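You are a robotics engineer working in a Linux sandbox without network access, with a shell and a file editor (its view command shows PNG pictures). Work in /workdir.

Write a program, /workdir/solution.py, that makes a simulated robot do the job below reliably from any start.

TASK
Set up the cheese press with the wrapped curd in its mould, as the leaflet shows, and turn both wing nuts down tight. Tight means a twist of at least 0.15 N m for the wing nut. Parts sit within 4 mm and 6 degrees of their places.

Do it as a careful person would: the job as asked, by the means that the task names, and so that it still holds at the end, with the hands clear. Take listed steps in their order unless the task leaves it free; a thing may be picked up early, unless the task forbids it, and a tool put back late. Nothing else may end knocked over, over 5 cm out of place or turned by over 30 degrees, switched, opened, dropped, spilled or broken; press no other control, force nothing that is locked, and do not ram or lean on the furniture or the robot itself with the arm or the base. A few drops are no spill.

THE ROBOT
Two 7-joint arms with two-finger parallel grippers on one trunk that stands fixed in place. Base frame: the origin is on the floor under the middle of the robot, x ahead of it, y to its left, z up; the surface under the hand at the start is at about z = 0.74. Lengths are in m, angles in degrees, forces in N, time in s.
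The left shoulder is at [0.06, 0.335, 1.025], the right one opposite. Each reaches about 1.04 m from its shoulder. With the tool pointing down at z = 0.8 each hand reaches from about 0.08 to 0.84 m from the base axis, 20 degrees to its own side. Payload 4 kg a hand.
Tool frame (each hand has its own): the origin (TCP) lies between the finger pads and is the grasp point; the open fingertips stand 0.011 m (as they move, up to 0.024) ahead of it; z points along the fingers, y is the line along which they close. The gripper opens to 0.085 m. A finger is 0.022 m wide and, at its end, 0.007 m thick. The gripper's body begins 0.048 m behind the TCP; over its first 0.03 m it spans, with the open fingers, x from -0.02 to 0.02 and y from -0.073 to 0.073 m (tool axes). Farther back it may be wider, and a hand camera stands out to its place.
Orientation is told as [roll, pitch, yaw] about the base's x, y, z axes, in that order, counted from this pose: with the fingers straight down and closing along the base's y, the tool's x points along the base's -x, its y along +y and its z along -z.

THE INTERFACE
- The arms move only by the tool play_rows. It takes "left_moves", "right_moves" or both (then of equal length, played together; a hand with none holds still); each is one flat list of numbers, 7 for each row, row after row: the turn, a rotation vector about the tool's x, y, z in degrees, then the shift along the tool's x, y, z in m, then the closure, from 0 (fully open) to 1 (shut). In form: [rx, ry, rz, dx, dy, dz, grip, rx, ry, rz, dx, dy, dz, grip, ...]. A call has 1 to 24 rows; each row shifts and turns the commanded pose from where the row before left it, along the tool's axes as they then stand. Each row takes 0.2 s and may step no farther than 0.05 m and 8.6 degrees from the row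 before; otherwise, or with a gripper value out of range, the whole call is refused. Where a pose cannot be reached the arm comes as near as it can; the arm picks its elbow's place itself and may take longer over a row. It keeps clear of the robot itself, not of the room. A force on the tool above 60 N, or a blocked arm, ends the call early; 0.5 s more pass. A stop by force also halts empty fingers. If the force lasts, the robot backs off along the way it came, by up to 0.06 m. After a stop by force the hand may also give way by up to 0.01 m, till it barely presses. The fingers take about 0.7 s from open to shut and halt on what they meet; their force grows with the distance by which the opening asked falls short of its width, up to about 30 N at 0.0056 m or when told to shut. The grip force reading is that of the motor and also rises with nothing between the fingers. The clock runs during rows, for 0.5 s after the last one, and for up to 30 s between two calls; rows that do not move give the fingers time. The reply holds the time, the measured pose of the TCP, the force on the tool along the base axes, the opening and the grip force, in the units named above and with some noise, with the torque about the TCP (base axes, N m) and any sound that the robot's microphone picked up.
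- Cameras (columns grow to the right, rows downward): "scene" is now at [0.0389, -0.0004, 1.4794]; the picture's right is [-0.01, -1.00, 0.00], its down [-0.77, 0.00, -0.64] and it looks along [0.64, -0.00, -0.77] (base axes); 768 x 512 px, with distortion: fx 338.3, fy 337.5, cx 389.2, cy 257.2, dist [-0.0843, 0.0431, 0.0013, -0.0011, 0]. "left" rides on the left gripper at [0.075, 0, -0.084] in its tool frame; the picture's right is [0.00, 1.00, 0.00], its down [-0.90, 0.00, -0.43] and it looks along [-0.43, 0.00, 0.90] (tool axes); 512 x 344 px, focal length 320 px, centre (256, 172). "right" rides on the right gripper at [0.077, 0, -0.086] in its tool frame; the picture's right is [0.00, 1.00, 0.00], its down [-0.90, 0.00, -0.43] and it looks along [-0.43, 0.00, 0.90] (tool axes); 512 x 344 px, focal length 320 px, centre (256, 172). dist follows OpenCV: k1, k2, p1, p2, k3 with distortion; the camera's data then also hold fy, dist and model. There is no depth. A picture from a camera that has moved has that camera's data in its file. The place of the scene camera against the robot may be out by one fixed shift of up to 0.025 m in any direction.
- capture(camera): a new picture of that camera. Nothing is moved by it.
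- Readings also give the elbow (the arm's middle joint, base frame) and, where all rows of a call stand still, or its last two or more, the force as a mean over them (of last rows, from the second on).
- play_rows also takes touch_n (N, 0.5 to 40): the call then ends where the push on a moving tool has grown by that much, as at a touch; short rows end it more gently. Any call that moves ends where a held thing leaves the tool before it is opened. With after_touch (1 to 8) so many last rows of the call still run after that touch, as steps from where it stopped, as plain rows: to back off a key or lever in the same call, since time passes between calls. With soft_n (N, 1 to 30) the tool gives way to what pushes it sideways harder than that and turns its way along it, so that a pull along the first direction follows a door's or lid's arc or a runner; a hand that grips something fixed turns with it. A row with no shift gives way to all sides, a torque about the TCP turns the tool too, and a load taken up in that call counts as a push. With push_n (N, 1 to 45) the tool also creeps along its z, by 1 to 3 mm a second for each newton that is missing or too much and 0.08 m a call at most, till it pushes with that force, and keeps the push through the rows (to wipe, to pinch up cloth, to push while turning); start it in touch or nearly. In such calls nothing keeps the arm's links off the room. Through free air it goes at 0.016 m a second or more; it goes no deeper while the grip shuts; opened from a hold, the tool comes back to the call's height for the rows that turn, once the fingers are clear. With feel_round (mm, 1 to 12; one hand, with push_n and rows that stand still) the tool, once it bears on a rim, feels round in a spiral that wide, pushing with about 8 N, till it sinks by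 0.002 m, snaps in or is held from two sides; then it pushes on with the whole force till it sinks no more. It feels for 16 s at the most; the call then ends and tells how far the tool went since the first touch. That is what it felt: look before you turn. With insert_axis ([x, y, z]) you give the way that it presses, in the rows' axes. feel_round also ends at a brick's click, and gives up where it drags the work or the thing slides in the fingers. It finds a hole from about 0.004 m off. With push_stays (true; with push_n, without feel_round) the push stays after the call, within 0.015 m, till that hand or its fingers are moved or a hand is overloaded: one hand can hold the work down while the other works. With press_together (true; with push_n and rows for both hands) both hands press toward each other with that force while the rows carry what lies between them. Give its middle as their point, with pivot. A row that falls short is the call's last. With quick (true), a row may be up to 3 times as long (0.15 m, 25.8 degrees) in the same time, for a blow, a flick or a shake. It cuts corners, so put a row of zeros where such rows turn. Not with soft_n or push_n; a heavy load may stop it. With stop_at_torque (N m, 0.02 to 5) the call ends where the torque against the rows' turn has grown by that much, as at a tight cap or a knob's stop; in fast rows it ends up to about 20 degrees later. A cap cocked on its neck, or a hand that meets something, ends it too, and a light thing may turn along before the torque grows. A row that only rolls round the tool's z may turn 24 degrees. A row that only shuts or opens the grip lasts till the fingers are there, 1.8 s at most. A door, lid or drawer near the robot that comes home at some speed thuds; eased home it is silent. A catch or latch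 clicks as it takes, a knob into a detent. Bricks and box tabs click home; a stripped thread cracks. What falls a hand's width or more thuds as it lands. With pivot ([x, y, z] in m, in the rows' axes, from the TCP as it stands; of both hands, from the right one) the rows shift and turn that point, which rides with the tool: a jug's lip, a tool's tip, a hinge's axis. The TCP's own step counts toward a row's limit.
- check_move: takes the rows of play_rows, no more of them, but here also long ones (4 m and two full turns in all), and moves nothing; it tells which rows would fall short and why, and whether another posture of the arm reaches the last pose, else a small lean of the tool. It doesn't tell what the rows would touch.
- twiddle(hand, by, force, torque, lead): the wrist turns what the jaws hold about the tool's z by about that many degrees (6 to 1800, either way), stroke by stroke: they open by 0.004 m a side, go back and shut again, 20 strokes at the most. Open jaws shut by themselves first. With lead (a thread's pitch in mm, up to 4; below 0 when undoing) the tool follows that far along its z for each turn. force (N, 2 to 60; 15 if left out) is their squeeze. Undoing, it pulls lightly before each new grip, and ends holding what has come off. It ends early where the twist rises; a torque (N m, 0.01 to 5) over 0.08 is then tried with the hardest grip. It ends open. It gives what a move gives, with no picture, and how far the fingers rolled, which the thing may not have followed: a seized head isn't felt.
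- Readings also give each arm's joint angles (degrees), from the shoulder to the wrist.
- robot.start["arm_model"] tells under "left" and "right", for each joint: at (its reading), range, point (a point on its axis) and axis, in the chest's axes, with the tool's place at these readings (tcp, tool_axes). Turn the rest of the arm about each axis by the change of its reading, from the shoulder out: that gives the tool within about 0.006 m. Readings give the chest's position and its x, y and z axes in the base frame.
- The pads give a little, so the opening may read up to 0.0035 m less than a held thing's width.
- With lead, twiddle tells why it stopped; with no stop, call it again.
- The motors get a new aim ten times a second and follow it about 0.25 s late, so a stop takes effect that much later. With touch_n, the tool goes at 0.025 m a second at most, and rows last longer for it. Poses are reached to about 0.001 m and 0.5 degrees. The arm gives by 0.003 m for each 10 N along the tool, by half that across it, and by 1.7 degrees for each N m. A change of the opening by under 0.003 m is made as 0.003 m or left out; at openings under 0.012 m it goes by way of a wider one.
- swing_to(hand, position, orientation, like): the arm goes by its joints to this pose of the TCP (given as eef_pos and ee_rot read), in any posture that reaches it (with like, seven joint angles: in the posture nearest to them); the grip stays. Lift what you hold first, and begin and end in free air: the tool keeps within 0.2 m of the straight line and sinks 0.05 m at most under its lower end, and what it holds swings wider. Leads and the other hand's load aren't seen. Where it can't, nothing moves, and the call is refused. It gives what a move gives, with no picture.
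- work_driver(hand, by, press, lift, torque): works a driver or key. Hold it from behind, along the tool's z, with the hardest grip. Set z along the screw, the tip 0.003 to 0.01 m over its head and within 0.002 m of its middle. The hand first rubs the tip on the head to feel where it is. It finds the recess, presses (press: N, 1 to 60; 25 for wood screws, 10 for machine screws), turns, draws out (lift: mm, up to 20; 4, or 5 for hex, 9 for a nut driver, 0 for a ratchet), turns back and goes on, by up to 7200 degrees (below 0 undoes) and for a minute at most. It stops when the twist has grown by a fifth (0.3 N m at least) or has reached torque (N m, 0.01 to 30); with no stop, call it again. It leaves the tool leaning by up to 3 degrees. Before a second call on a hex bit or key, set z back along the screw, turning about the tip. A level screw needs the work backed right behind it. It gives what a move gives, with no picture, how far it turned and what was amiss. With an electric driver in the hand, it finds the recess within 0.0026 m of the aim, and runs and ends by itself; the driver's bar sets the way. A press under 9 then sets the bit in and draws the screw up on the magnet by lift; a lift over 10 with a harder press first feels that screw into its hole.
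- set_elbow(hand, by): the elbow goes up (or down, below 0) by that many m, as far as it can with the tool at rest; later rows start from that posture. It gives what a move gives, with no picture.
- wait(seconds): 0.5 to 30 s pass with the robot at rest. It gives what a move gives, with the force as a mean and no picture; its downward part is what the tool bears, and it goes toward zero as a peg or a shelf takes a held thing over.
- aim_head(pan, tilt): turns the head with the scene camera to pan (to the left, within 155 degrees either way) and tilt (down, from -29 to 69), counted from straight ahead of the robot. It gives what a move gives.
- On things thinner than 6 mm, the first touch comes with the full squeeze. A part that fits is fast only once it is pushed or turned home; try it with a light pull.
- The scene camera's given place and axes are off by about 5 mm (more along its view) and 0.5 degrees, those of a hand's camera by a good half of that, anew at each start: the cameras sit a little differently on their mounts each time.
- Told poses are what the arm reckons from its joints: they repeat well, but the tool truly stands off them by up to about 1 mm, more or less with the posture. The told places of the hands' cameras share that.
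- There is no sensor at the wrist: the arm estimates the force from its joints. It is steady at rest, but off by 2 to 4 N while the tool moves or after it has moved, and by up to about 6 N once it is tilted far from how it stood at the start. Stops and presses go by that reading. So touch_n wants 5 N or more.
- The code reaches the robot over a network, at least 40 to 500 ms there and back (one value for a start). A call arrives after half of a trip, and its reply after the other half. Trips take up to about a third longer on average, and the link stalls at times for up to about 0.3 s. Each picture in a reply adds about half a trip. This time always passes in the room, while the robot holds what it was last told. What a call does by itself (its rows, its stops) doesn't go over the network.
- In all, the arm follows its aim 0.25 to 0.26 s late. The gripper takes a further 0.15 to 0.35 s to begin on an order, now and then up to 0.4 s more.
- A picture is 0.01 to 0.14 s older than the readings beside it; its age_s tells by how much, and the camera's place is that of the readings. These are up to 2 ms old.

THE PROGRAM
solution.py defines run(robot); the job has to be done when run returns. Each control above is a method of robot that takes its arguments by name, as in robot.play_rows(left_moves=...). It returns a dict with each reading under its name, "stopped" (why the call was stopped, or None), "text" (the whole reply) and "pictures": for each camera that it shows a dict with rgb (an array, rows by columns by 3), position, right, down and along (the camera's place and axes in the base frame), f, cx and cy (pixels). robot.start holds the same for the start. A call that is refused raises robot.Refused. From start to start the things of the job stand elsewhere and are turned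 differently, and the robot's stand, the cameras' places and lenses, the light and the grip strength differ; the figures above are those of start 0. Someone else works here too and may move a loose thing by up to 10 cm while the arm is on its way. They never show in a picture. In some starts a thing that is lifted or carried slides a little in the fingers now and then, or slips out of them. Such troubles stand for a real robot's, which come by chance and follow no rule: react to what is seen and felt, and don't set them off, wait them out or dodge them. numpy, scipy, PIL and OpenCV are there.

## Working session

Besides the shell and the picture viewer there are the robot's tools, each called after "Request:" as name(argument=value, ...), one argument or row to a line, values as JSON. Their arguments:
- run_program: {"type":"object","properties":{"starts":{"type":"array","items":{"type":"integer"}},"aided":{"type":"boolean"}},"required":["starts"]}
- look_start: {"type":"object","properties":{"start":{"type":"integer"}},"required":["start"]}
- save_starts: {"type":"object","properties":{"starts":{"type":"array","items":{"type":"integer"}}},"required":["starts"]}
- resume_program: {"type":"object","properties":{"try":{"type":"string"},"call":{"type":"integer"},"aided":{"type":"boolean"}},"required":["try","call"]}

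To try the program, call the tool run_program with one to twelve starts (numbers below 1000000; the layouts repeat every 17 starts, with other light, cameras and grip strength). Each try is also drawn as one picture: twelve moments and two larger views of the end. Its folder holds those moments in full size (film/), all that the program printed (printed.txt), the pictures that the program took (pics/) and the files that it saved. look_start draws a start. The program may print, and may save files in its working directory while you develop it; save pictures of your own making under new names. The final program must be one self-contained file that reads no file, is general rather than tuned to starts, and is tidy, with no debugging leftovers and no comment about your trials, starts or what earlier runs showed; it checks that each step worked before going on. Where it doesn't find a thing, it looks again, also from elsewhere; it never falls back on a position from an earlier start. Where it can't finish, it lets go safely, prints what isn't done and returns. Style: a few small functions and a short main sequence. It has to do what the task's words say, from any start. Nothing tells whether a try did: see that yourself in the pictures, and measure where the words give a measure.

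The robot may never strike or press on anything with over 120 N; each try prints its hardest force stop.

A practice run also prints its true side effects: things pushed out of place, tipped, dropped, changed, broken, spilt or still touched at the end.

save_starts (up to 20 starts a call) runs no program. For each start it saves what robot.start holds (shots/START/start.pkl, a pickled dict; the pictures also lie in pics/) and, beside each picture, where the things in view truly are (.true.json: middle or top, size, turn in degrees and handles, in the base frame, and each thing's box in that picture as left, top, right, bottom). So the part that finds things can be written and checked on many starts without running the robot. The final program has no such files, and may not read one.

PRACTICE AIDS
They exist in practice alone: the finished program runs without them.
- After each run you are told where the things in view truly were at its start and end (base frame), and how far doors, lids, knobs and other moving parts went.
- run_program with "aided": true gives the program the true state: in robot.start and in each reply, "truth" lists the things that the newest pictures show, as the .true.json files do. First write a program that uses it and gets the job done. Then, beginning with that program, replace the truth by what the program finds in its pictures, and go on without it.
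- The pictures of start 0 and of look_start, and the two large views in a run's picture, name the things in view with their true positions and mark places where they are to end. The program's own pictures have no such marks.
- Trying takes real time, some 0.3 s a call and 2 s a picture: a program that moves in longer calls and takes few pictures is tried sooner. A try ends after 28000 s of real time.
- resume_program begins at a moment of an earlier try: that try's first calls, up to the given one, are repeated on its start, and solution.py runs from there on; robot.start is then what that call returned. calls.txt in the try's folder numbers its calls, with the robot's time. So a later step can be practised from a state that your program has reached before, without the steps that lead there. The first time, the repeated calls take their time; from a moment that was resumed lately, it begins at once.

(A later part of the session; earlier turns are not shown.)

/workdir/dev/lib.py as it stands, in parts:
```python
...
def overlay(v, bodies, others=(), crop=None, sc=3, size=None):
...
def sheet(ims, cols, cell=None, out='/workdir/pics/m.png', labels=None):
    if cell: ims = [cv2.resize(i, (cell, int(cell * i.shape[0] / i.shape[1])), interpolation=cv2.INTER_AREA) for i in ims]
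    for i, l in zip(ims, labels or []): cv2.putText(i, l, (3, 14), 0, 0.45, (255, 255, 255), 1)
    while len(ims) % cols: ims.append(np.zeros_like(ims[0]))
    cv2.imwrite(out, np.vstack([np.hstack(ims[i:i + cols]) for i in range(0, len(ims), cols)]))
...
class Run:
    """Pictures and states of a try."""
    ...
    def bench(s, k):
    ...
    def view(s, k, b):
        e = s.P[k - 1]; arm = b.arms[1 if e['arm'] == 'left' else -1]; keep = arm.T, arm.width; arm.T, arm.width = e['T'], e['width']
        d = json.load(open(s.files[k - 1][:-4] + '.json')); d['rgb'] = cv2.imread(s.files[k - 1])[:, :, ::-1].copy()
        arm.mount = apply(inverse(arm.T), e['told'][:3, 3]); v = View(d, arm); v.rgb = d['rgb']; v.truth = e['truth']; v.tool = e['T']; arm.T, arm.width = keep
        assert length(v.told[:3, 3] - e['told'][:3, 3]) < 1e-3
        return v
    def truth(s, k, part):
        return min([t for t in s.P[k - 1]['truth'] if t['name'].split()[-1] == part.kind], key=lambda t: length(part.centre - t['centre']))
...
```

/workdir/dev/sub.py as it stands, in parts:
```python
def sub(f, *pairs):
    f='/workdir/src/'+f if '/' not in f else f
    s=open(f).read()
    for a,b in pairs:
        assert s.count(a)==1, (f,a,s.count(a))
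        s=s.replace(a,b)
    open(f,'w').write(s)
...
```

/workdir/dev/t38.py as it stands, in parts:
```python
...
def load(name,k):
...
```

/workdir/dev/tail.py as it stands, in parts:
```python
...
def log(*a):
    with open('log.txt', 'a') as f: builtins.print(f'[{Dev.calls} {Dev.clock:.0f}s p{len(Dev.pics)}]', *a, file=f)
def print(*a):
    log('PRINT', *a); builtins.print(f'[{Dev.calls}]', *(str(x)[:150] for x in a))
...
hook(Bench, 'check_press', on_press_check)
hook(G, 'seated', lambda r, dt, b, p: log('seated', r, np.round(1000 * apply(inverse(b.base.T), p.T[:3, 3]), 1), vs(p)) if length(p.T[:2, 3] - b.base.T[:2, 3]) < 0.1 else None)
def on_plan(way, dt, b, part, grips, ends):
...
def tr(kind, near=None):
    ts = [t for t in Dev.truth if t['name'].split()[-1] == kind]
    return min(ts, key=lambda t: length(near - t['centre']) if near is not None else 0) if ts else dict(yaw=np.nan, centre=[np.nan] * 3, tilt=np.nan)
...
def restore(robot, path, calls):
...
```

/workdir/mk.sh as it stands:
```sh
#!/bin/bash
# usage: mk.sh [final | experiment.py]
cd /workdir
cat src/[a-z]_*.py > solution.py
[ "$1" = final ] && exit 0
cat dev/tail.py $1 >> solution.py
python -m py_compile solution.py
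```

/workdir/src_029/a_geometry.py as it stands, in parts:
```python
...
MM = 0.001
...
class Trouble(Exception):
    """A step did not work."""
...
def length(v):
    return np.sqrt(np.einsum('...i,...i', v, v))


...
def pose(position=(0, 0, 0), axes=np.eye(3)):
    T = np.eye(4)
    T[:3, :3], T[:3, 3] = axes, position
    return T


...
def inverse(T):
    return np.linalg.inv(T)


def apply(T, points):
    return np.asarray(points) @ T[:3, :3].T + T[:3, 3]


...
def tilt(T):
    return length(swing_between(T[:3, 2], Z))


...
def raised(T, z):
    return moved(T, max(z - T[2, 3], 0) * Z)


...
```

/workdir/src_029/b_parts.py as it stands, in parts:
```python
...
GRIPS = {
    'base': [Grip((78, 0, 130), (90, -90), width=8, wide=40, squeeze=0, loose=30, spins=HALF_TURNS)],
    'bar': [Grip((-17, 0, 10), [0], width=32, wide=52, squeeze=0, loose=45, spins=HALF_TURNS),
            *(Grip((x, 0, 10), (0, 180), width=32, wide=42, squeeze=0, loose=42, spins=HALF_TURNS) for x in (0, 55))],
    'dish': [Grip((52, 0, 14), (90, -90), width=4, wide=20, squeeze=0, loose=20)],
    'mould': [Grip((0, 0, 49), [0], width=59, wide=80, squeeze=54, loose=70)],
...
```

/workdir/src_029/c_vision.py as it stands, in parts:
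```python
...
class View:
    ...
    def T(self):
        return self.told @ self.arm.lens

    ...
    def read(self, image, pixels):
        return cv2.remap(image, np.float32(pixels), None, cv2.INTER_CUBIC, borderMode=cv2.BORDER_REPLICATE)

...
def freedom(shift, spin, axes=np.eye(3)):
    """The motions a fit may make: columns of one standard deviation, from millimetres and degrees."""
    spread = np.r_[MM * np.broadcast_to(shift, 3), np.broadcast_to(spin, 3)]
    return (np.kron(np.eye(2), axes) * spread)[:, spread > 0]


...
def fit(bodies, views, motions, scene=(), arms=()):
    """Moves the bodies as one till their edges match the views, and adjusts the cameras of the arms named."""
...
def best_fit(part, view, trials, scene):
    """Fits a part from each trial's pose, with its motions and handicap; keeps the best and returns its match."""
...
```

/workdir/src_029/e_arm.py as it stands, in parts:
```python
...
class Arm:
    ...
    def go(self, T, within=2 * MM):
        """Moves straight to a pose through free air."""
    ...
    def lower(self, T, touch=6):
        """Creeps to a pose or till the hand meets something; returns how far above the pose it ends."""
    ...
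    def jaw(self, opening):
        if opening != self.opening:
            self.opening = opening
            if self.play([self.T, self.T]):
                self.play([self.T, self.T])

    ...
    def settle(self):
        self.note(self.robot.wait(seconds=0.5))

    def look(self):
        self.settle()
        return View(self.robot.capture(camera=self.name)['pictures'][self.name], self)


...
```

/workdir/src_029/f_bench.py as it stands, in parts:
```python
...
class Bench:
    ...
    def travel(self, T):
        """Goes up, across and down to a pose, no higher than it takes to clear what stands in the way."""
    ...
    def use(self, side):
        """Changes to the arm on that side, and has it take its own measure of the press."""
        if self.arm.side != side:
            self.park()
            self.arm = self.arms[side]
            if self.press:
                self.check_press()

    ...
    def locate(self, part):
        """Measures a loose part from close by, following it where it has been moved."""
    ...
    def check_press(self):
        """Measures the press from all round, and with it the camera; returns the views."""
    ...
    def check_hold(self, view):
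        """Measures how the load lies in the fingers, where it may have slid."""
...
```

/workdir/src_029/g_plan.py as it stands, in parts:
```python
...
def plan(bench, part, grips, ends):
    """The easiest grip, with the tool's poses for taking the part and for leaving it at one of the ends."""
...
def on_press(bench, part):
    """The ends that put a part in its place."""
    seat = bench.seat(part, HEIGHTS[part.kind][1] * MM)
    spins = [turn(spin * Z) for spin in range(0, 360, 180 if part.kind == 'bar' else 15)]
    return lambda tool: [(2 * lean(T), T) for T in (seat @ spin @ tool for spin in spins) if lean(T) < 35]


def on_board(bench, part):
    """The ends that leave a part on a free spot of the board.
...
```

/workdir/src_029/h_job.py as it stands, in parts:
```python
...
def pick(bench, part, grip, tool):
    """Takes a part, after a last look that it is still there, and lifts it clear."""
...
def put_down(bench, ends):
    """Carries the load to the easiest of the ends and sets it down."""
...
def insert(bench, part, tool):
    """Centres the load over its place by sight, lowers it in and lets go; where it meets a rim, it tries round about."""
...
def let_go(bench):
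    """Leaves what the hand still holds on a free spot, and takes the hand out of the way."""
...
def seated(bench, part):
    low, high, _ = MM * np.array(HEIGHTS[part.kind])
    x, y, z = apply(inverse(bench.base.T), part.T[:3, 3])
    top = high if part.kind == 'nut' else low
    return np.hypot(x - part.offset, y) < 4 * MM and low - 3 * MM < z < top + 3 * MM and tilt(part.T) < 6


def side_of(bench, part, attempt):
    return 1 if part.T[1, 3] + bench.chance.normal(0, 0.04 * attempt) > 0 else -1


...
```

```bash
cd /workdir && export OMP_NUM_THREADS=1 && grep -h "hold .* curd" runs/029*/log.txt | sed -E 's/curd \[[^]]*\]//' | cut -c1-200; cat > dev/t42.py <<'E'
exec(open('dev/lib.py').read())
ims = []
for name, ks in (('029_start107', (56, 57, 58)), ('029_start102', (59, 60, 61)), ('027_start100', None)):
    R = Run(name)
    ks = ks or [i + 1 for i, e in enumerate(R.P) if e['load'] == 3][:3]
    for k in ks:
        b = R.bench(k); v = R.view(k, b); c = b.parts[3]; t = R.truth(k, c)
        c.T = pose(t['centre']) @ pose(-0.0203 * Z)
        ims.append(overlay(v, [c], crop=c, size=90, sc=3))
sheet(ims, 3, 420)
E
python dev/t42.py
```

```text
[330 410s p52]   hold 0.53  tilt 1.9 yaw -0.0 ERR [ 1.8 -1.  -0.9] foot -1.9 true tilt 0 yaw -77.0 [-2.5 -0.1 48.7] [ -68.9 -166.1   -2.3] w 0.0442 gf 2.1
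[477 579s p77]   hold 0.55  tilt 3.0 yaw -0.0 ERR [-4.1 -2.3 -3.9] foot -5.2 true tilt 0 yaw -124.0 [-5.9  0.2 51.6] [172.8  45.8   4. ] w 0.0442 gf 1.7
[485 588s p78]   hold 0.45  tilt 4.9 yaw -69.4 ERR [-2.3  2.1 -2.7] foot -4.7 true tilt 1 yaw 167.0 [-1.3  0.5 50.8] [173.8  46.1  -7.7] w 0.0442 gf 2.5
[490 592s p79]   hold 0.44  tilt 2.8 yaw -69.4 ERR [-0.9  1.7 -2.2] foot -0.4 true tilt 5 yaw 167.0 [-1.3  1.  49.9] [172.2  45.7  -4.4] w 0.0442 gf 2.1
[357 447s p59]   hold 0.57  tilt 5.0 yaw -0.1 ERR [-6.1 -2.2 -6.5] foot -8.4 true tilt 0 yaw -176.0 [-7.7 -0.3 53.3] [173.5  46.6   8.1] w 0.0428 gf 2.7
[365 459s p60]   hold 0.48  tilt 0.9 yaw 150.6 ERR [ 5.9  0.5 -6.7] foot -7.3 true tilt 0 yaw -25.0 [-6.5 -0.2 53.9] [-173.7  -46.7   -1.5] w 0.0428 gf 2.2
[370 463s p61]   hold 0.48  tilt 0.5 yaw 150.6 ERR [ 5.7  0.5 -6.7] foot -6.1 true tilt 1 yaw -25.0 [-6.5 -0.2 53.8] [-173.6  -46.6   -1.1] w 0.0428 gf 2.7
[420 547s p69]   hold 0.51  tilt 3.1 yaw 0.1 ERR [ 3.9 -4.1 -3.8] foot -5.2 true tilt 0 yaw -88.0 [-4.   0.2 53.9] [ -67.7 -164.1    2.4] w 0.0439 gf 2.9
[427 556s p70]   hold 0.47  tilt 3.1 yaw -103.1 ERR [-0.3 -0.8 -0.7] foot -2.0 true tilt 0 yaw 169.0 [-2.3  1.  51.5] [ 67.9 164.5  -4.1] w 0.0436 gf 3.2
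[432 561s p71]   hold 0.52  tilt 2.2 yaw -102.6 ERR [-0.5  0.7 -0.1] foot 0.9 true tilt 3 yaw 169.0 [-1.9 -0.8 50.1] [ 68.1 165.1  -1. ] w 0.0436 gf 3.5
[349 458s p56]   hold 0.53  tilt 1.1 yaw -0.0 ERR [ 1.8 -1.5 -1.1] foot -1.7 true tilt 0 yaw -110.0 [-2.7 -0.3 50.3] [ 68.8 166.    1.6] w 0.0444 gf 2.2
[357 469s p57]   hold 0.50  tilt 1.2 yaw -107.1 ERR [-1.3 -0.8 -0.7] foot -1.4 true tilt 1 yaw 143.0 [-2.4 -0.  49.9] [ 68.7 165.8   2. ] w 0.0444 gf 2.1
[362 474s p58]   hold 0.53  tilt 0.3 yaw -107.6 ERR [-1.4 -0.6 -0.4] foot -0.8 true tilt 2 yaw 143.0 [-2.6 -0.1 50. ] [ 68.7 165.8   2.3] w 0.0444 gf 2.9
[470 568s p76]   hold 0.43  tilt 1.1 yaw -0.0 ERR [-1.  -2.3  1.7] foot 1.1 true tilt 0 yaw 39.0 [ 1.2  1.6 45.3] [-154.8   89.6   -0.9] w 0.042 gf 3.7
[479 582s p77]   hold 0.43  tilt 1.0 yaw -141.7 ERR [0.4 2.1 1.6] foot 1.0 true tilt 0 yaw -103.0 [ 1.2  1.9 45.4] [-155.2   89.7   -0. ] w 0.042 gf 3.2
[484 586s p78]   hold 0.42  tilt 0.2 yaw -141.7 ERR [0.3 2.  2.1] foot 1.7 true tilt 1 yaw -103.0 [ 1.1  2.  45.4] [-155.3   89.8    0.3] w 0.042 gf 2.9
[353 500s p56]   hold 0.50  tilt 2.6 yaw 0.1 ERR [ 0.2 -2.8 -3.2] foot -4.4 true tilt 0 yaw -2.0 [-4.1 -0.1 51.7] [125.8 125.5   1.4] w 0.044 gf 2.8
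[362 513s p57]   hold 0.43  tilt 2.6 yaw 107.1 ERR [ 3.3  1.6 -2.6] foot -2.8 true tilt 0 yaw 99.0 [-1.8  0.  54.3] [-126.3 -125.9    3.2] w 0.044 gf 2.7
[367 518s p58]   hold 0.49  tilt 4.6 yaw 106.9 ERR [ 0.5  0.4 -0. ] foot -1.9 true tilt 2 yaw 99.0 [-1.  -0.8 52.6] [-126.4 -126.2   -4.1] w 0.044 gf 2.6
[360 519s p56]   hold 0.52  tilt 7.6 yaw 0.4 ERR [ 4.3 -8.7 -9.6] foot -12.4 true tilt 0 yaw -106.0 [-12.2   0.4  56.9] [ 87.1 149.3   3.2] w 0.0425 gf 5.1
[367 529s p57]   hold 0.47  tilt 7.6 yaw -14.9 ERR [  2.7 -10.4  -8.9] foot -11.7 true tilt 1 yaw -121.0 [-12.4   0.5  56.8] [ 86.9 148.9   3.3] w 0.0425 gf 4.1
[372 534s p58]   hold 0.48  tilt 0.2 yaw -14.8 ERR [ 1.8 -7.2 -8.8] foot -5.1 true tilt 7 yaw -124.0 [-11.8   0.4  58.1] [ 86.8 148.7   3.5] w 0.0425 gf 3.7
[457 557s p76]   hold 0.56  tilt 2.4 yaw 0.0 ERR [-3.5  0.  -2.7] foot -3.8 true tilt 0 yaw -4.0 [-2.8 -0.2 49.8] [-177.3   22.9   -3.5] w 0.044 gf 2.3
[464 566s p77]   hold 0.59  tilt 1.1 yaw 64.7 ERR [-0.8 -1.2 -1. ] foot -1.6 true tilt 0 yaw 61.0 [-0.3 -0.4 48.6] [177.9 -22.9   1.3] w 0.044 gf 1.8
[469 570s p78]   hold 0.58  tilt 0.1 yaw 64.7 ERR [-0.9 -1.  -1.5] foot -0.8 true tilt 1 yaw 61.0 [-0.2 -0.3 48.5] [177.8 -22.9   1.2] w 0.044 gf 1.1
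[344 404s p56]   hold 0.60  tilt 3.5 yaw 0.1 ERR [ 3.2 -1.4 -4.1] foot -5.6 true tilt 0 yaw -27.0 [-5.9  0.3 51.8] [ 45.5 170.6  -0.8] w 0.044 gf 2.8
[352 414s p57]   hold 0.53  tilt 4.3 yaw -94.9 ERR [-3.6 -3.8 -3.8] foot -5.5 true tilt 0 yaw -122.0 [-6.5  0.1 51.7] [ 45.4 170.1  -0.5] w 0.044 gf 2.3
[357 418s p58]   hold 0.59  tilt 3.2 yaw -94.5 ERR [-1.1 -0.7 -0.1] foot 0.5 true tilt 4 yaw -121.0 [-1.7  0.8 48.2] [ 45.9 171.9  -4.4] w 0.044 gf 2.2
[324 419s p52]   hold 0.55  tilt 1.0 yaw -0.0 ERR [ 0.7 -1.6 -2.2] foot -2.8 true tilt 0 yaw -179.0 [-2.1 -0.2 48.9] [ 46.6 172.9  -0.6] w 0.0439 gf 2.0
[333 429s p53]   hold 0.55  tilt 2.1 yaw -89.2 ERR [-1.2 -1.5 -1.6] foot -2.6 true tilt 0 yaw 92.0 [-1.6  0.7 48.6] [ 46.6 172.8  -2.8] w 0.0439 gf 2.4
[338 433s p54]   hold 0.57  tilt 0.4 yaw -88.8 ERR [-1.  -1.8 -2.4] foot -1.8 true tilt 2 yaw 92.0 [-1.9  0.3 48.6] [ 46.5 172.6  -2. ] w 0.0439 gf 2.2
[360 429s p56]   hold 0.56  tilt 2.7 yaw -0.0 ERR [-1.2 -3.6 -3.5] foot -4.7 true tilt 0 yaw -25.0 [-5.6  0.3 50.9] [154.8  89.9   4. ] w 0.0439 gf 2.4
[367 439s p57]   hold 0.46  tilt 0.3 yaw 134.1 ERR [ 4.7  1.3 -4.1] foot -3.5 true tilt 0 yaw 114.0 [-5.2  0.1 52.8] [155.6  90.3   0.5] w 0.0435 gf 2.4
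[372 443s p58]   hold 0.51  tilt 2.8 yaw 133.7 ERR [ 1.4 -0.2 -0.4] foot -1.6 true tilt 1 yaw 114.0 [-2.1  0.8 49.9] [153.3  89.   -0.8] w 0.0435 gf 2.4
[336 531s p52]   hold 0.54  tilt 1.7 yaw 0.1 ERR [-0.4 -1.2 -0.8] foot -1.7 true tilt 0 yaw -134.0 [-1.2 -0.5 48.4] [-141.8 -109.5   -2.4] w 0.0441 gf 2.4
[344 545s p53]   hold 0.48  tilt 2.2 yaw 91.4 ERR [ 1.5 -0.4 -1.2] foot -2.2 true tilt 0 yaw -43.0 [-0.7 -0.6 48.3] [-141.4 -109.2   -2.3] w 0.0441 gf 2.7
[349 551s p54]   hold 0.49  tilt 0.6 yaw 90.9 ERR [ 1.2 -0.5 -1.4] foot -0.9 true tilt 2 yaw -43.0 [-0.9 -0.6 48.5] [-141.2 -109.    -1.6] w 0.0441 gf 2.5
```

View /workdir/pics/m.png

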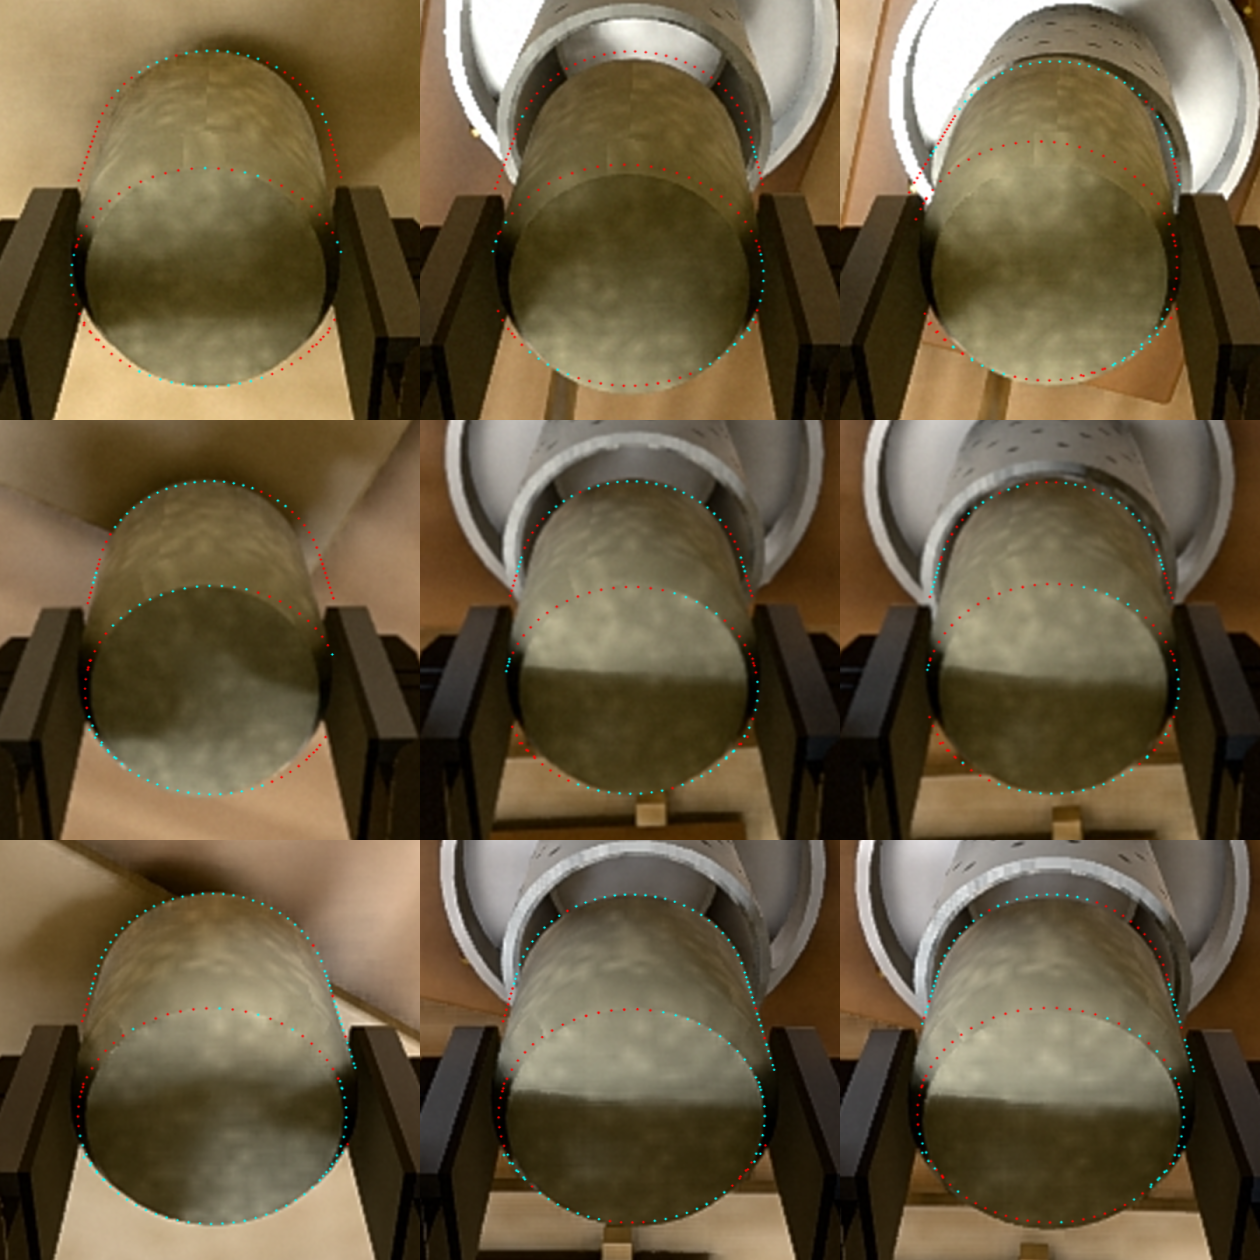

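```bash
cd /workdir && export OMP_NUM_THREADS=1 OPENBLAS_NUM_THREADS=1 && cat > dev/t43.py <<'E'
exec(open('dev/lib.py').read())
import collections
res = collections.defaultdict(list)
for d in sorted(glob.glob('runs/029_*') + glob.glob('runs/027_*')):
    R = Run(d[5:]); ks = [i + 1 for i, e in enumerate(R.P) if e['load'] == 3]
    if 'start97' in d: continue
    holds = {}
    for k in ks:
        b = R.bench(k); v = R.view(k, b); c = b.parts[3]; t = R.truth(k, c); arm = b.arm
        if k - 1 not in ks: holds = collections.defaultdict(lambda h=inverse(arm.T) @ c.T: h)
        for full, mode in itertools.product((0, 46, 47, 48, 49), ('tool', 'tight')):
            hold = holds[full, mode]
            across = hold[1, :3]
            squash = pose(axes=np.eye(3) - (full > 0) * (1 - arm.width / (full * MM + 1e-9)) * np.outer(across, across))
            motions = freedom((3, 1, 3) if mode == 'tool' else (1, 1, 3), (2, 5, 2), arm.T[:3, :3])
            q = best_fit(c, v, [(arm.T @ hold @ squash, s * motions, 0.015 * s) for s in (0.4, 1, 2.5)], b.scene)
            c.T = c.T @ inverse(squash); holds[full, mode] = inverse(arm.T) @ c.T
            res[d[5:8], full, mode].append([q, *(1000 * arm.T[:3, :3].T @ (c.centre - t['centre'])), tilt(c.T) - t['tilt']])
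for key, v in sorted(res.items()):
    v = np.array(v); print(key, 'q', v[:, 0].mean().round(3), v[:, 0].min().round(2), 'mean', v[:, 1:].mean(0).round(1), 'sd', v[:, 1:].std(0).round(1), 'max', np.abs(v[:, 1:]).max(0).round(1))
E
time python dev/t43.py
```

```text
('027', 0, 'tight') q 0.616 0.51 mean [-0.7 -0.1 -0.2  0.7] sd [0.6 0.5 0.7 0.8] max [2.  1.  1.6 2.7]
('027', 0, 'tool') q 0.623 0.53 mean [-0.8 -0.   0.   0.2] sd [0.7 0.5 0.6 1. ] max [2.9 0.9 1.2 2.7]
('027', 46, 'tight') q 0.659 0.56 mean [-0.5 -0.  -0.4  0.2] sd [0.6 0.5 0.7 0.9] max [2.1 0.9 1.8 2.5]
('027', 46, 'tool') q 0.659 0.56 mean [-0.5 -0.  -0.4  0.3] sd [0.7 0.5 0.7 0.9] max [2.4 0.9 2.  2.9]
('027', 47, 'tight') q 0.68 0.53 mean [ 0.2 -0.  -1.3  0.2] sd [0.6 0.5 0.7 0.3] max [1.5 0.8 3.1 0.9]
('027', 47, 'tool') q 0.681 0.53 mean [ 0.2 -0.  -1.4  0.2] sd [0.7 0.5 0.7 0.3] max [1.6 0.9 3.1 0.6]
('027', 48, 'tight') q 0.63 0.48 mean [ 1.1 -0.  -2.5  0.2] sd [0.7 0.5 0.8 0.3] max [2.3 0.9 4.5 1.1]
('027', 48, 'tool') q 0.631 0.48 mean [ 1.3 -0.  -2.7  0.5] sd [1.1 0.5 1.4 1.6] max [6.5 1.3 9.3 9.6]
('027', 49, 'tight') q 0.563 0.46 mean [ 2.9 -0.1 -4.3  1.6] sd [1.3 0.5 1.4 2. ] max [ 6.3  0.9  8.5 10. ]
('027', 49, 'tool') q 0.571 0.46 mean [ 3.1 -0.  -4.5  1.5] sd [1.2 0.5 1.2 1.8] max [ 6.4  0.9  8.5 10. ]
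('029', 0, 'tight') q 0.482 0.37 mean [-1.4 -0.4  0.8  1.8] sd [1.9 0.8 2.3 3. ] max [ 5.8  2.7  6.4 14.9]
('029', 0, 'tool') q 0.494 0.41 mean [-3.   0.1  2.5  1.4] sd [2.7 0.7 2.8 2.6] max [10.8  2.1  9.6  7.6]
('029', 46, 'tight') q 0.648 0.58 mean [-0.6 -0.  -0.1  0.1] sd [0.6 0.5 0.5 0.8] max [2.1 1.3 1.2 2.9]
('029', 46, 'tool') q 0.65 0.57 mean [-0.6 -0.  -0.   0.2] sd [0.7 0.5 0.6 1. ] max [2.2 1.2 1.9 3. ]
('029', 47, 'tight') q 0.676 0.59 mean [ 0.1  0.  -1.   0. ] sd [0.6 0.5 0.6 0.3] max [1.6 1.2 2.2 0.9]
('029', 47, 'tool') q 0.678 0.6 mean [ 0.1  0.  -1.   0. ] sd [0.6 0.5 0.6 0.3] max [1.6 1.2 2.  0.9]
('029', 48, 'tight') q 0.646 0.55 mean [ 0.9  0.  -2.   0. ] sd [0.6 0.5 0.6 0.3] max [1.8 1.2 3.3 0.7]
('029', 48, 'tool') q 0.647 0.55 mean [ 0.9  0.  -2.1  0. ] sd [0.6 0.5 0.6 0.3] max [1.9 1.2 3.3 0.7]
('029', 49, 'tight') q 0.586 0.48 mean [ 2.6  0.  -3.9  1.6] sd [1.1 0.5 1.1 2.7] max [ 4.8  1.3  6.2 10.2]
('029', 49, 'tool') q 0.594 0.49 mean [ 2.8  0.  -3.9  1.1] sd [1.  0.5 1.  1.1] max [4.8 1.2 6.1 3.3]
real	1m35.101s
user	1m34.100s
sys	0m0.183s
```

```bash
cd /workdir && cat > dev/exp3.py <<'E'


def experiment(robot):
    b = restore(robot, '/workdir/runs/029_start105/dev.pkl', min(k for k in pickle.load(open('/workdir/runs/029_start105/dev.pkl', 'rb'))['states'] if k > 290))
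    part = b.parts[3]
    b.use(-1); arm = b.arm
    b.locate(part)
    grip, tool, _ = plan(b, part, GRIPS['curd'][:1], on_press(b, part))
    arm.jaw(grip.wide); hover = raised(tool, tool[2, 3] + 0.04); b.travel(hover); arm.look(); builtins.print(tr('curd'))
    arm.lower(tool)
    for stages in [(50, 46.6, 43.3), (50, 43.3), (56, 43.3), (50, 46.6, 43.3)]:
        out = []
        for _ in range(14):
            arm.jaw(0.06)
            for s in stages: arm.jaw(s * MM)
            a = (arm.width, arm.squeeze); arm.settle()
            out.append(f'{1000 * a[0]:.1f}/{a[1]}>{1000 * arm.width:.1f}/{arm.squeeze}')
        builtins.print(stages, *out)
    arm.jaw(0.072); arm.go(hover); arm.look(); builtins.print(tr('curd'))
E
./mk.sh dev/exp3.py; grep "=====" runs/029_start105/log.txt | head -6
```

```text
[0 0s p0] ===== look_round real 0 cpu 0
[72 67s p12] ===== place_base real 593 cpu 132
[138 173s p21] ===== put_on dish real 680 cpu 135
[218 258s p32] ===== put_on mould real 774 cpu 143
[306 364s p47] ===== put_on curd real 866 cpu 151
[508 615s p82] ===== put_on follower real 1128 cpu 184
```

Request:
resume_program(
  try="029_start105",
  call=306,
  aided=true,
)

```text
start 105: the program ran to its end; ended at 721 s after 288 calls; force stops 0; side effects: none; picture: runs/035_start105/film.png
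truly, at the start (base frame, m): cheese press base middle [0.63, 0.004, 0.831], turned -90.0 degrees; drip dish middle [0.702, 0.243, 0.758], turned 104.0 degrees; cheese mould middle [0.698, -0.174, 0.782], turned -170.0 degrees; wrapped curd middle [0.671, -0.301, 0.769], turned 43.0 degrees; wooden follower middle [0.504, 0.324, 0.766], turned 69.0 degrees; push block middle [0.492, 0.158, 0.766], turned -14.0 degrees; pressing bar middle [0.515, 0.004, 0.768], turned -90.0 degrees; wing nut middle [0.452, -0.103, 0.751], turned 74.0 degrees; wing nut middle [0.562, -0.27, 0.758], turned -80.0 degrees; cheese press parts board middle [0.6, 0.004, 0.749], turned -90.0 degrees; teal t-shirt middle [0.609, -0.539, 0.775], its own corners (two of the hem, then the upper outer ends) [[0.633, -0.599, 0.741], [0.586, -0.548, 0.741], [0.62, -0.433, 0.741], [0.648, -0.514, 0.741]], the middle of its top edge [0.63, -0.523, 0.817], 17% lying open
truly, at the end (base frame, m): cheese press base middle [0.314, 0.023, 0.822], turned 98.0 degrees; drip dish middle [0.313, 0.023, 0.775], turned 157.0 degrees; cheese mould middle [0.314, 0.023, 0.803], turned 18.0 degrees; wrapped curd middle [0.687, -0.315, 0.767], turned 43.0 degrees; wooden follower middle [0.504, 0.326, 0.766], turned 69.0 degrees; push block middle [0.492, 0.158, 0.766], turned -14.0 degrees; pressing bar middle [0.515, 0.004, 0.768], turned -90.0 degrees; wing nut middle [0.452, -0.103, 0.751], turned 74.0 degrees; wing nut middle [0.563, -0.272, 0.758], turned -79.0 degrees; teal t-shirt middle [0.609, -0.539, 0.775], its own corners (two of the hem, then the upper outer ends) [[0.633, -0.599, 0.741], [0.586, -0.548, 0.741], [0.62, -0.433, 0.741], [0.648, -0.514, 0.741]], the middle of its top edge [0.63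, -0.523, 0.817], 17% lying open; cheese press parts board middle [0.6, 0.004, 0.749], turned -90.0 degrees; cheese press leaflet middle [0.903, 0.005, 0.873], turned -87.0 degrees
{'name': 'wrapped curd', 'centre': [0.671, -0.301, 0.769], 'size': [0.049, 0.049, 0.04], 'yaw': 43.0, 'tilt': 0, 'foot_top_z': [0.749, 0.789]}
(50, 46.6, 43.3) 40.4/14.9>46.4/0.8 46.0/5.0>46.0/0.0 44.4/1.2>44.4/1.2 40.0/13.2>43.6/3.7 44.4/1.0>44.4/1.5 44.4/1.3>44.4/1.4 42.4/4.1>42.4/3.6 43.6/2.6>43.6/2.3 42.4/3.4>42.4/4.0 42.8/2.8>42.8/3.3 42.4/4.2>42.4/3.4 43.2/2.8>43.2/2.7 44.0/2.4>44.0/2.0 44.0/2.4>44.0/2.1
(50, 43.3) 44.0/2.0>44.0/1.8 44.0/2.2>44.0/2.2 39.2/12.0>44.4/2.2 39.6/12.8>44.4/1.8 42.8/4.2>42.8/3.0 42.4/3.7>42.4/3.3 42.4/3.5>42.4/2.8 45.2/4.9>44.0/2.3 42.8/4.5>42.4/3.2 43.2/7.3>44.4/3.1 43.2/2.5>43.2/2.6 44.0/1.4>44.0/1.6 44.0/2.8>44.0/2.0 43.6/3.1>43.6/3.2
(56, 43.3) 39.6/12.9>44.4/0.7 44.0/2.0>44.0/1.7 44.0/0.1>43.6/0.5 43.6/0.1>43.6/0.0 43.6/0.0>43.6/0.1 43.6/0.0>43.6/0.0 43.6/0.0>43.6/0.1 43.6/0.1>43.6/0.1 43.6/0.0>43.6/0.1 43.6/0.0>43.6/0.1 43.6/0.0>43.6/0.0 43.6/0.1>43.6/0.0 43.6/0.0>43.6/0.0 43.6/0.0>43.6/0.0
(50, 46.6, 43.3) 43.6/0.1>43.6/0.1 43.6/0.1>43.6/0.0 43.6/0.0>43.6/0.0 43.6/0.1>43.6/0.1 43.6/0.0>43.6/0.0 43.6/0.1>43.6/0.0 43.6/0.0>43.6/0.0 43.6/0.1>43.6/0.1 43.6/0.0>43.6/0.2 43.6/0.1>43.6/0.1 43.6/0.1>43.6/0.1 43.6/0.0>43.6/0.1 43.6/0.1>43.6/0.1 43.6/0.0>43.6/0.0
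{'name': 'wrapped curd', 'centre': [0.687, -0.315, 0.767], 'size': [0.049, 0.049, 0.04], 'yaw': 43.0, 'tilt': 25, 'foot_top_z': [0.734, 0.799]}
```

```bash
cd /workdir && cat dev/sub.py
python - <<'E'
import sys; sys.path.insert(0, 'dev')
from sub import sub
sub('c_vision', '''def best_fit(part, view, trials, scene):''', '''def best_fit(part, views, trials, scene):''')
sub('c_vision', '''fit([part], [view], motions, scene) - handicap''', '''fit([part], views, motions, scene) - handicap''')
sub('h_job', '''best_fit(nut, view, trials''', '''best_fit(nut, [view], trials''')
sub('f_bench', '''                part.T = base.T @ place
                if found and fit([part], views, freedom(1.5, 1), self.scene) < 0.6:
                    part.T = base.T @ place
''', '''                trials = [(base.T @ place, freedom(1.5, 1), 0), (base.T @ place, freedom((4, 4, 1), 2), 0.05)]
                if not found or best_fit(part, views, trials, self.scene) < 0.6:
                    part.T = base.T @ place
''')
sub('f_bench', '''        """Measures how the load lies in the fingers, where it may have slid."""
        arm, load = self.arm, self.arm.load
        motions = freedom((3, 1, 3), (2, 5, 2), arm.T[:3, :3])
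        trials = [(load.T, scale * motions, 0.015 * scale) for scale in (0.4, 1, 2.5)]
        if best_fit(load, view, trials, self.scene) < load.seen or not arm.holds() or arm.squeeze < 0.5:
            raise Trouble(f'the {load.kind} has slipped')
        arm.hold = inverse(arm.T) @ load.T
''', '''        """Measures how the load lies in the fingers, where it may have slid; the soft curd is squashed by them."""
        arm, load = self.arm, self.arm.load
        if not arm.holds() or arm.squeeze < 0.5:
            raise Trouble(f'the {load.kind} has slipped')
        across, give = arm.hold[1, :3], 1 - arm.width / CURD_WIDTH if load.kind == 'curd' else 0
        squash = pose(axes=np.eye(3) - give * np.outer(across, across))
        motions = freedom((3, 1, 3), (2, 5, 2), arm.T[:3, :3])
        trials = [(load.T @ squash, scale * motions, 0.015 * scale) for scale in (0.4, 1, 2.5)]
        quality = best_fit(load, [view], trials, self.scene)
        load.T = load.T @ inverse(squash)
        if quality < load.seen:
            raise Trouble(f'the {load.kind} is not seen in the fingers')
        arm.hold = inverse(arm.T) @ load.T
''')
sub('b_parts', '''ROD_X = 78 * MM
''', '''ROD_X, CURD_WIDTH = 78 * MM, 47 * MM
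''')
sub('h_job', '''def shove(bench, part):''', '''def set_aside(bench, part):
    """Moves a part to a free spot of the board, upright if that can be done; tells whether it could be gripped."""
    ends = on_board(bench, part)
    if way := plan(bench, part, GRIPS[part.kind], ends):
        pick(bench, part, *way[:2])
        put_down(bench, ends)
    return bool(way)


def shove(bench, part):''')
sub('h_job', '''        ends = on_board(bench, part)
        if way := plan(bench, part, GRIPS[part.kind], ends):
            pick(bench, part, *way[:2])
            put_down(bench, ends)
        else:
            shove(bench, part)
''', '''        if not set_aside(bench, part):
            shove(bench, part)
''')
sub('h_job', '''def seated(bench, part):''', '''def seated(bench, part, within=4 * MM):''')
sub('h_job', '''np.hypot(x - part.offset, y) < 4 * MM and''', '''np.hypot(x - part.offset, y) < within and''')
sub('h_job', '''def persist(bench, step, *what):''', '''def take_off(bench, attempt, part):
    bench.use(side_of(bench, part, attempt))
    bench.locate(part)
    if not set_aside(bench, part):
        raise Trouble(f'the {part.kind} cannot be taken off')
    bench.check_press()


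def persist(bench, step, *what):''')
sub('h_job', '''def report(bench):''', '''def stack(bench):
    """Puts the parts on in order; if those above the curd get pushed askew, they come off and go on afresh."""
    patience = 10
    while len(bench.press) < len(bench.parts):
        persist(bench, put_on, bench.parts[len(bench.press)])
        while patience and not all(seated(bench, part, 3.3 * MM) for part in bench.press[4:]):
            patience -= 1
            persist(bench, take_off, bench.press.pop())


def report(bench):''')
sub('h_job', '''        for part in bench.parts[1:]:
            persist(bench, put_on, part)
''', '''        stack(bench)
''')
E
cat > dev/t44.py <<'E'
exec(open('dev/lib.py').read())
for d in sorted(glob.glob('runs/029_*'))[int(sys.argv[1])::2]:
    R = Run(d[5:]); log = open(d + '/log.txt').read().split('\n')
    ks = [int(l.split('p')[1].split(']')[0]) for l in log if ' n1 v4 base' in l and 'lens' in l]
    worst = {}
    for k in ks:
        b = R.bench(k)
        if len(b.press) < 5 or len(b.press) > 8: continue
        views = [R.view(j, b) for j in range(k - 3, k + 1)]
        top = b.parts[len(b.press)]
        if k < len(R.P): top.T = R.bench(k + 1).parts[len(b.press)].T if not R.P[k]['load'] else top.T
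        b.look_at = lambda *a: views
        b.check_press()
        for p in b.press[1:]:
            if p.kind == 'curd': continue
            try: t = R.truth(k, p)
            except ValueError: continue
            e = 1000 * length((p.centre - t['centre'] - (b.base.centre - R.truth(k, b.base)['centre']))[:2])
            worst[p.kind] = max(worst.get(p.kind, 0), round(float(e), 1))
            if not seated(b, p, 3.3 * MM): print(d[5:], k, p.kind, 'NOT SEATED', np.round(1000 * apply(inverse(b.base.T), p.T[:3, 3]), 1), 'err', round(e, 1))
    print(d[5:], worst, flush=True)
E
export OMP_NUM_THREADS=1 OPENBLAS_NUM_THREADS=1; (python dev/t44.py 0 > /tmp/a.txt 2>&1 & python dev/t44.py 1 > /tmp/b.txt 2>&1; wait); cat /tmp/a.txt /tmp/b.txt
```

```text
def sub(f, *pairs):
    f='/workdir/src/'+f if '/' not in f else f
    s=open(f).read()
    for a,b in pairs:
        assert s.count(a)==1, (f,a,s.count(a))
        s=s.replace(a,b)
    open(f,'w').write(s)
def cut(f, a, b, new=''):
    f='/workdir/src/'+f if '/' not in f else f
    s=open(f).read(); i=s.index(a); j=s.index(b,i+1) if b else len(s)
    open(f,'w').write(s[:i]+new+s[j:])
Traceback (most recent call last):
  File "/workdir/dev/t44.py", line 20, in <module>
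    if not seated(b, p, 3.3 * MM): print(d[5:], k, p.kind, 'NOT SEATED', np.round(1000 * apply(inverse(b.base.T), p.T[:3, 3]), 1), 'err', round(e, 1))
           ~~~~~~^^^^^^^^^^^^^^^^
TypeError: seated() takes 2 positional arguments but 3 were given
Traceback (most recent call last):
  File "/workdir/dev/t44.py", line 20, in <module>
    if not seated(b, p, 3.3 * MM): print(d[5:], k, p.kind, 'NOT SEATED', np.round(1000 * apply(inverse(b.base.T), p.T[:3, 3]), 1), 'err', round(e, 1))
           ~~~~~~^^^^^^^^^^^^^^^^
TypeError: seated() takes 2 positional arguments but 3 were givenTraceback (most recent call last):
  File "<stdin>", line 3, in <module>
  File "/workdir/dev/sub.py", line 3, in sub
    s=open(f).read()
      ~~~~^^^
FileNotFoundError: [Errno 2] No such file or directory: '/workdir/src/c_vision'
```

```bash
cd /workdir && python - <<'E'
import sys; sys.path.insert(0, 'dev')
import sub as S
def sub(f, a, b): S.sub(f + '.py', (a, b))
sub('c_vision', '''def best_fit(part, view, trials, scene):''', '''def best_fit(part, views, trials, scene):''')
sub('c_vision', '''fit([part], [view], motions, scene) - handicap''', '''fit([part], views, motions, scene) - handicap''')
sub('h_job', '''best_fit(nut, view, trials''', '''best_fit(nut, [view], trials''')
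sub('f_bench', '''                part.T = base.T @ place
                if found and fit([part], views, freedom(1.5, 1), self.scene) < 0.6:
                    part.T = base.T @ place
''', '''                trials = [(base.T @ place, freedom(1.5, 1), 0), (base.T @ place, freedom((4, 4, 1), 2), 0.05)]
                if not found or best_fit(part, views, trials, self.scene) < 0.6:
                    part.T = base.T @ place
''')
sub('f_bench', '''        """Measures how the load lies in the fingers, where it may have slid."""
        arm, load = self.arm, self.arm.load
        motions = freedom((3, 1, 3), (2, 5, 2), arm.T[:3, :3])
        trials = [(load.T, scale * motions, 0.015 * scale) for scale in (0.4, 1, 2.5)]
        if best_fit(load, view, trials, self.scene) < load.seen or not arm.holds() or arm.squeeze < 0.5:
            raise Trouble(f'the {load.kind} has slipped')
        arm.hold = inverse(arm.T) @ load.T
''', '''        """Measures how the load lies in the fingers, where it may have slid; the soft curd is squashed by them."""
        arm, load = self.arm, self.arm.load
        if not arm.holds() or arm.squeeze < 0.5:
            raise Trouble(f'the {load.kind} has slipped')
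        across, give = arm.hold[1, :3], 1 - arm.width / CURD_WIDTH if load.kind == 'curd' else 0
        squash = pose(axes=np.eye(3) - give * np.outer(across, across))
        motions = freedom((3, 1, 3), (2, 5, 2), arm.T[:3, :3])
        trials = [(load.T @ squash, scale * motions, 0.015 * scale) for scale in (0.4, 1, 2.5)]
        quality = best_fit(load, [view], trials, self.scene)
        load.T = load.T @ inverse(squash)
        if quality < load.seen:
            raise Trouble(f'the {load.kind} is not seen in the fingers')
        arm.hold = inverse(arm.T) @ load.T
''')
sub('b_parts', '''ROD_X = 78 * MM
''', '''ROD_X, CURD_WIDTH = 78 * MM, 47 * MM
''')
sub('h_job', '''def shove(bench, part):''', '''def set_aside(bench, part):
    """Moves a part to a free spot of the board, upright if that can be done; tells whether it could be gripped."""
    ends = on_board(bench, part)
    if way := plan(bench, part, GRIPS[part.kind], ends):
        pick(bench, part, *way[:2])
        put_down(bench, ends)
    return bool(way)


def shove(bench, part):''')
sub('h_job', '''        ends = on_board(bench, part)
        if way := plan(bench, part, GRIPS[part.kind], ends):
            pick(bench, part, *way[:2])
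            put_down(bench, ends)
        else:
            shove(bench, part)
''', '''        if not set_aside(bench, part):
            shove(bench, part)
''')
sub('h_job', '''def seated(bench, part):''', '''def seated(bench, part, within=4 * MM):''')
sub('h_job', '''np.hypot(x - part.offset, y) < 4 * MM and''', '''np.hypot(x - part.offset, y) < within and''')
sub('h_job', '''def persist(bench, step, *what):''', '''def take_off(bench, attempt, part):
    bench.use(side_of(bench, part, attempt))
    bench.locate(part)
    if not set_aside(bench, part):
        raise Trouble(f'the {part.kind} cannot be taken off')
    bench.check_press()


def persist(bench, step, *what):''')
sub('h_job', '''def report(bench):''', '''def stack(bench):
    """Puts the parts on in order; if those above the curd get pushed askew, they come off and go on afresh."""
    patience = 10
    while len(bench.press) < len(bench.parts):
        persist(bench, put_on, bench.parts[len(bench.press)])
        while patience and not all(seated(bench, part, 3.3 * MM) for part in bench.press[4:]):
            patience -= 1
            persist(bench, take_off, bench.press.pop())


def report(bench):''')
sub('h_job', '''        for part in bench.parts[1:]:
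            persist(bench, put_on, part)
''', '''        stack(bench)
''')
E
export OMP_NUM_THREADS=1 OPENBLAS_NUM_THREADS=1; (python dev/t44.py 0 > /tmp/a.txt 2>&1 & python dev/t44.py 1 > /tmp/b.txt 2>&1; wait); cat /tmp/a.txt /tmp/b.txt
```

```text
029_start101 {'dish': 0.6, 'mould': 1.0, 'follower': 0.7, 'block': 0.8, 'bar': 0.5, 'nut': 0.8}
029_start103 {'dish': 0.6, 'mould': 1.4, 'follower': 0.9, 'block': 1.0, 'bar': 1.2, 'nut': 0.2}
029_start105 {'dish': 0.8, 'mould': 0.3, 'follower': 0.3, 'block': 0.5, 'bar': 0.4, 'nut': 0.4}
029_start107 {'dish': 0.8, 'mould': 1.3, 'follower': 1.3, 'block': 1.2, 'bar': 0.8, 'nut': 0.4}
029_start109 {'dish': 0.4, 'mould': 0.4, 'follower': 0.8, 'block': 0.7, 'bar': 0.9, 'nut': 0.9}
029_start111 128 block NOT SEATED [ 5.7  0.3 90.3] err 0.6
029_start111 149 block NOT SEATED [ 5.5  0.2 90.4] err 0.7
029_start111 153 block NOT SEATED [ 5.7  0.3 90.3] err 0.5
029_start111 169 follower NOT SEATED [ 4.3  0.3 75.5] err 0.9
029_start111 169 block NOT SEATED [ 5.7  0.3 91. ] err 0.6
029_start111 195 block NOT SEATED [ 5.7  0.2 90.7] err 0.4
029_start111 216 block NOT SEATED [ 5.9  0.3 90.8] err 0.8
029_start111 {'dish': 0.9, 'mould': 1.0, 'follower': 5.2, 'block': 0.9, 'bar': 0.8, 'nut': 0.6}
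029_start102 {'dish': 0.6, 'mould': 0.9, 'follower': 0.7, 'block': 0.4, 'bar': 0.5, 'nut': 0.8}
029_start104 {'dish': 0.5, 'mould': 0.4, 'follower': 1.1, 'block': 1.2, 'bar': 0.4, 'nut': 0.9}
029_start106 {'dish': 0.7, 'mould': 0.3, 'follower': 0.8, 'block': 0.8, 'bar': 0.4, 'nut': 0.4}
029_start108 {'dish': 0.9, 'mould': 1.0, 'follower': 0.7, 'block': 1.2, 'bar': 1.0, 'nut': 0.4}
029_start110 {'dish': 0.4, 'mould': 0.6, 'follower': 0.6, 'block': 0.5, 'bar': 0.4, 'nut': 0.6}
029_start112 {'dish': 0.6, 'mould': 0.8, 'follower': 0.2, 'block': 0.7, 'bar': 1.1, 'nut': 0.8}
```

```bash
cd /workdir && cat > dev/exp4.py <<'E'


def experiment(robot):
    b = restore(robot, '/workdir/runs/029_start111/dev.pkl', 829)
    b.press.pop()
    with contextlib.suppress(*b.mishaps):
        stack(b)
    let_go(b)
    report(b)
E
sed -i "s/hook(G, 'seated', lambda r, dt, b, p: /hook(G, 'seated', lambda r, dt, b, p, *w: /; s/if length(p.T\[:2, 3\] - b.base.T\[:2, 3\]) < 0.1 else None)/if length(p.T[:2, 3] - b.base.T[:2, 3]) < 0.1 and not (w and r) else None)/" dev/tail.py; grep -n "'seated'" dev/tail.py; ./mk.sh dev/exp4.py
```

```text
58:hook(G, 'seated', lambda r, dt, b, p, *w: log('seated', r, np.round(1000 * apply(inverse(b.base.T), p.T[:3, 3]), 1), vs(p)) if length(p.T[:2, 3] - b.base.T[:2, 3]) < 0.1 and not (w and r) else None)
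```

Request:
resume_program(
  try="029_start111",
  call=829,
  aided=true,
)

```text
start 111: the program ran to its end; ended at 1897 s after 793 calls; force stops 0; side effects: none; picture: runs/036_start111/film.png
truly, at the start (base frame, m): cheese press base middle [0.635, -0.04, 0.831], turned -90.0 degrees; drip dish middle [0.65, 0.245, 0.758], turned 127.0 degrees; cheese mould middle [0.653, -0.202, 0.782], turned -176.0 degrees; wrapped curd middle [0.677, -0.344, 0.769], turned -25.0 degrees; wooden follower middle [0.529, 0.12, 0.769], turned 169.0 degrees; push block middle [0.466, 0.257, 0.764], turned -6.0 degrees; pressing bar middle [0.52, -0.04, 0.768], turned -90.0 degrees; wing nut middle [0.456, -0.072, 0.749], turned 174.0 degrees; wing nut middle [0.583, -0.248, 0.758], turned 169.0 degrees; cheese press parts board middle [0.605, -0.04, 0.749], turned -90.0 degrees
truly, at the end (base frame, m): cheese press base middle [0.33, 0.037, 0.822], turned -91.0 degrees; drip dish middle [0.331, 0.037, 0.775], turned 127.0 degrees; cheese mould middle [0.331, 0.038, 0.803], turned -133.0 degrees; wooden follower middle [0.331, 0.037, 0.836], turned 167.0 degrees; push block middle [0.331, 0.037, 0.847], turned -85.0 degrees; pressing bar middle [0.331, 0.038, 0.873], turned 89.0 degrees; wing nut middle [0.331, 0.115, 0.901], turned 136.0 degrees; wing nut middle [0.329, -0.041, 0.901], turned -120.0 degrees; teal t-shirt middle [0.608, -0.589, 0.775], its own corners (two of the hem, then the upper outer ends) [[0.633, -0.649, 0.741], [0.586, -0.599, 0.741], [0.619, -0.483, 0.741], [0.648, -0.565, 0.741]], the middle of its top edge [0.63, -0.573, 0.817], 17% lying open
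[1622] Not done: a nut is not tight; a nut is not tight
```

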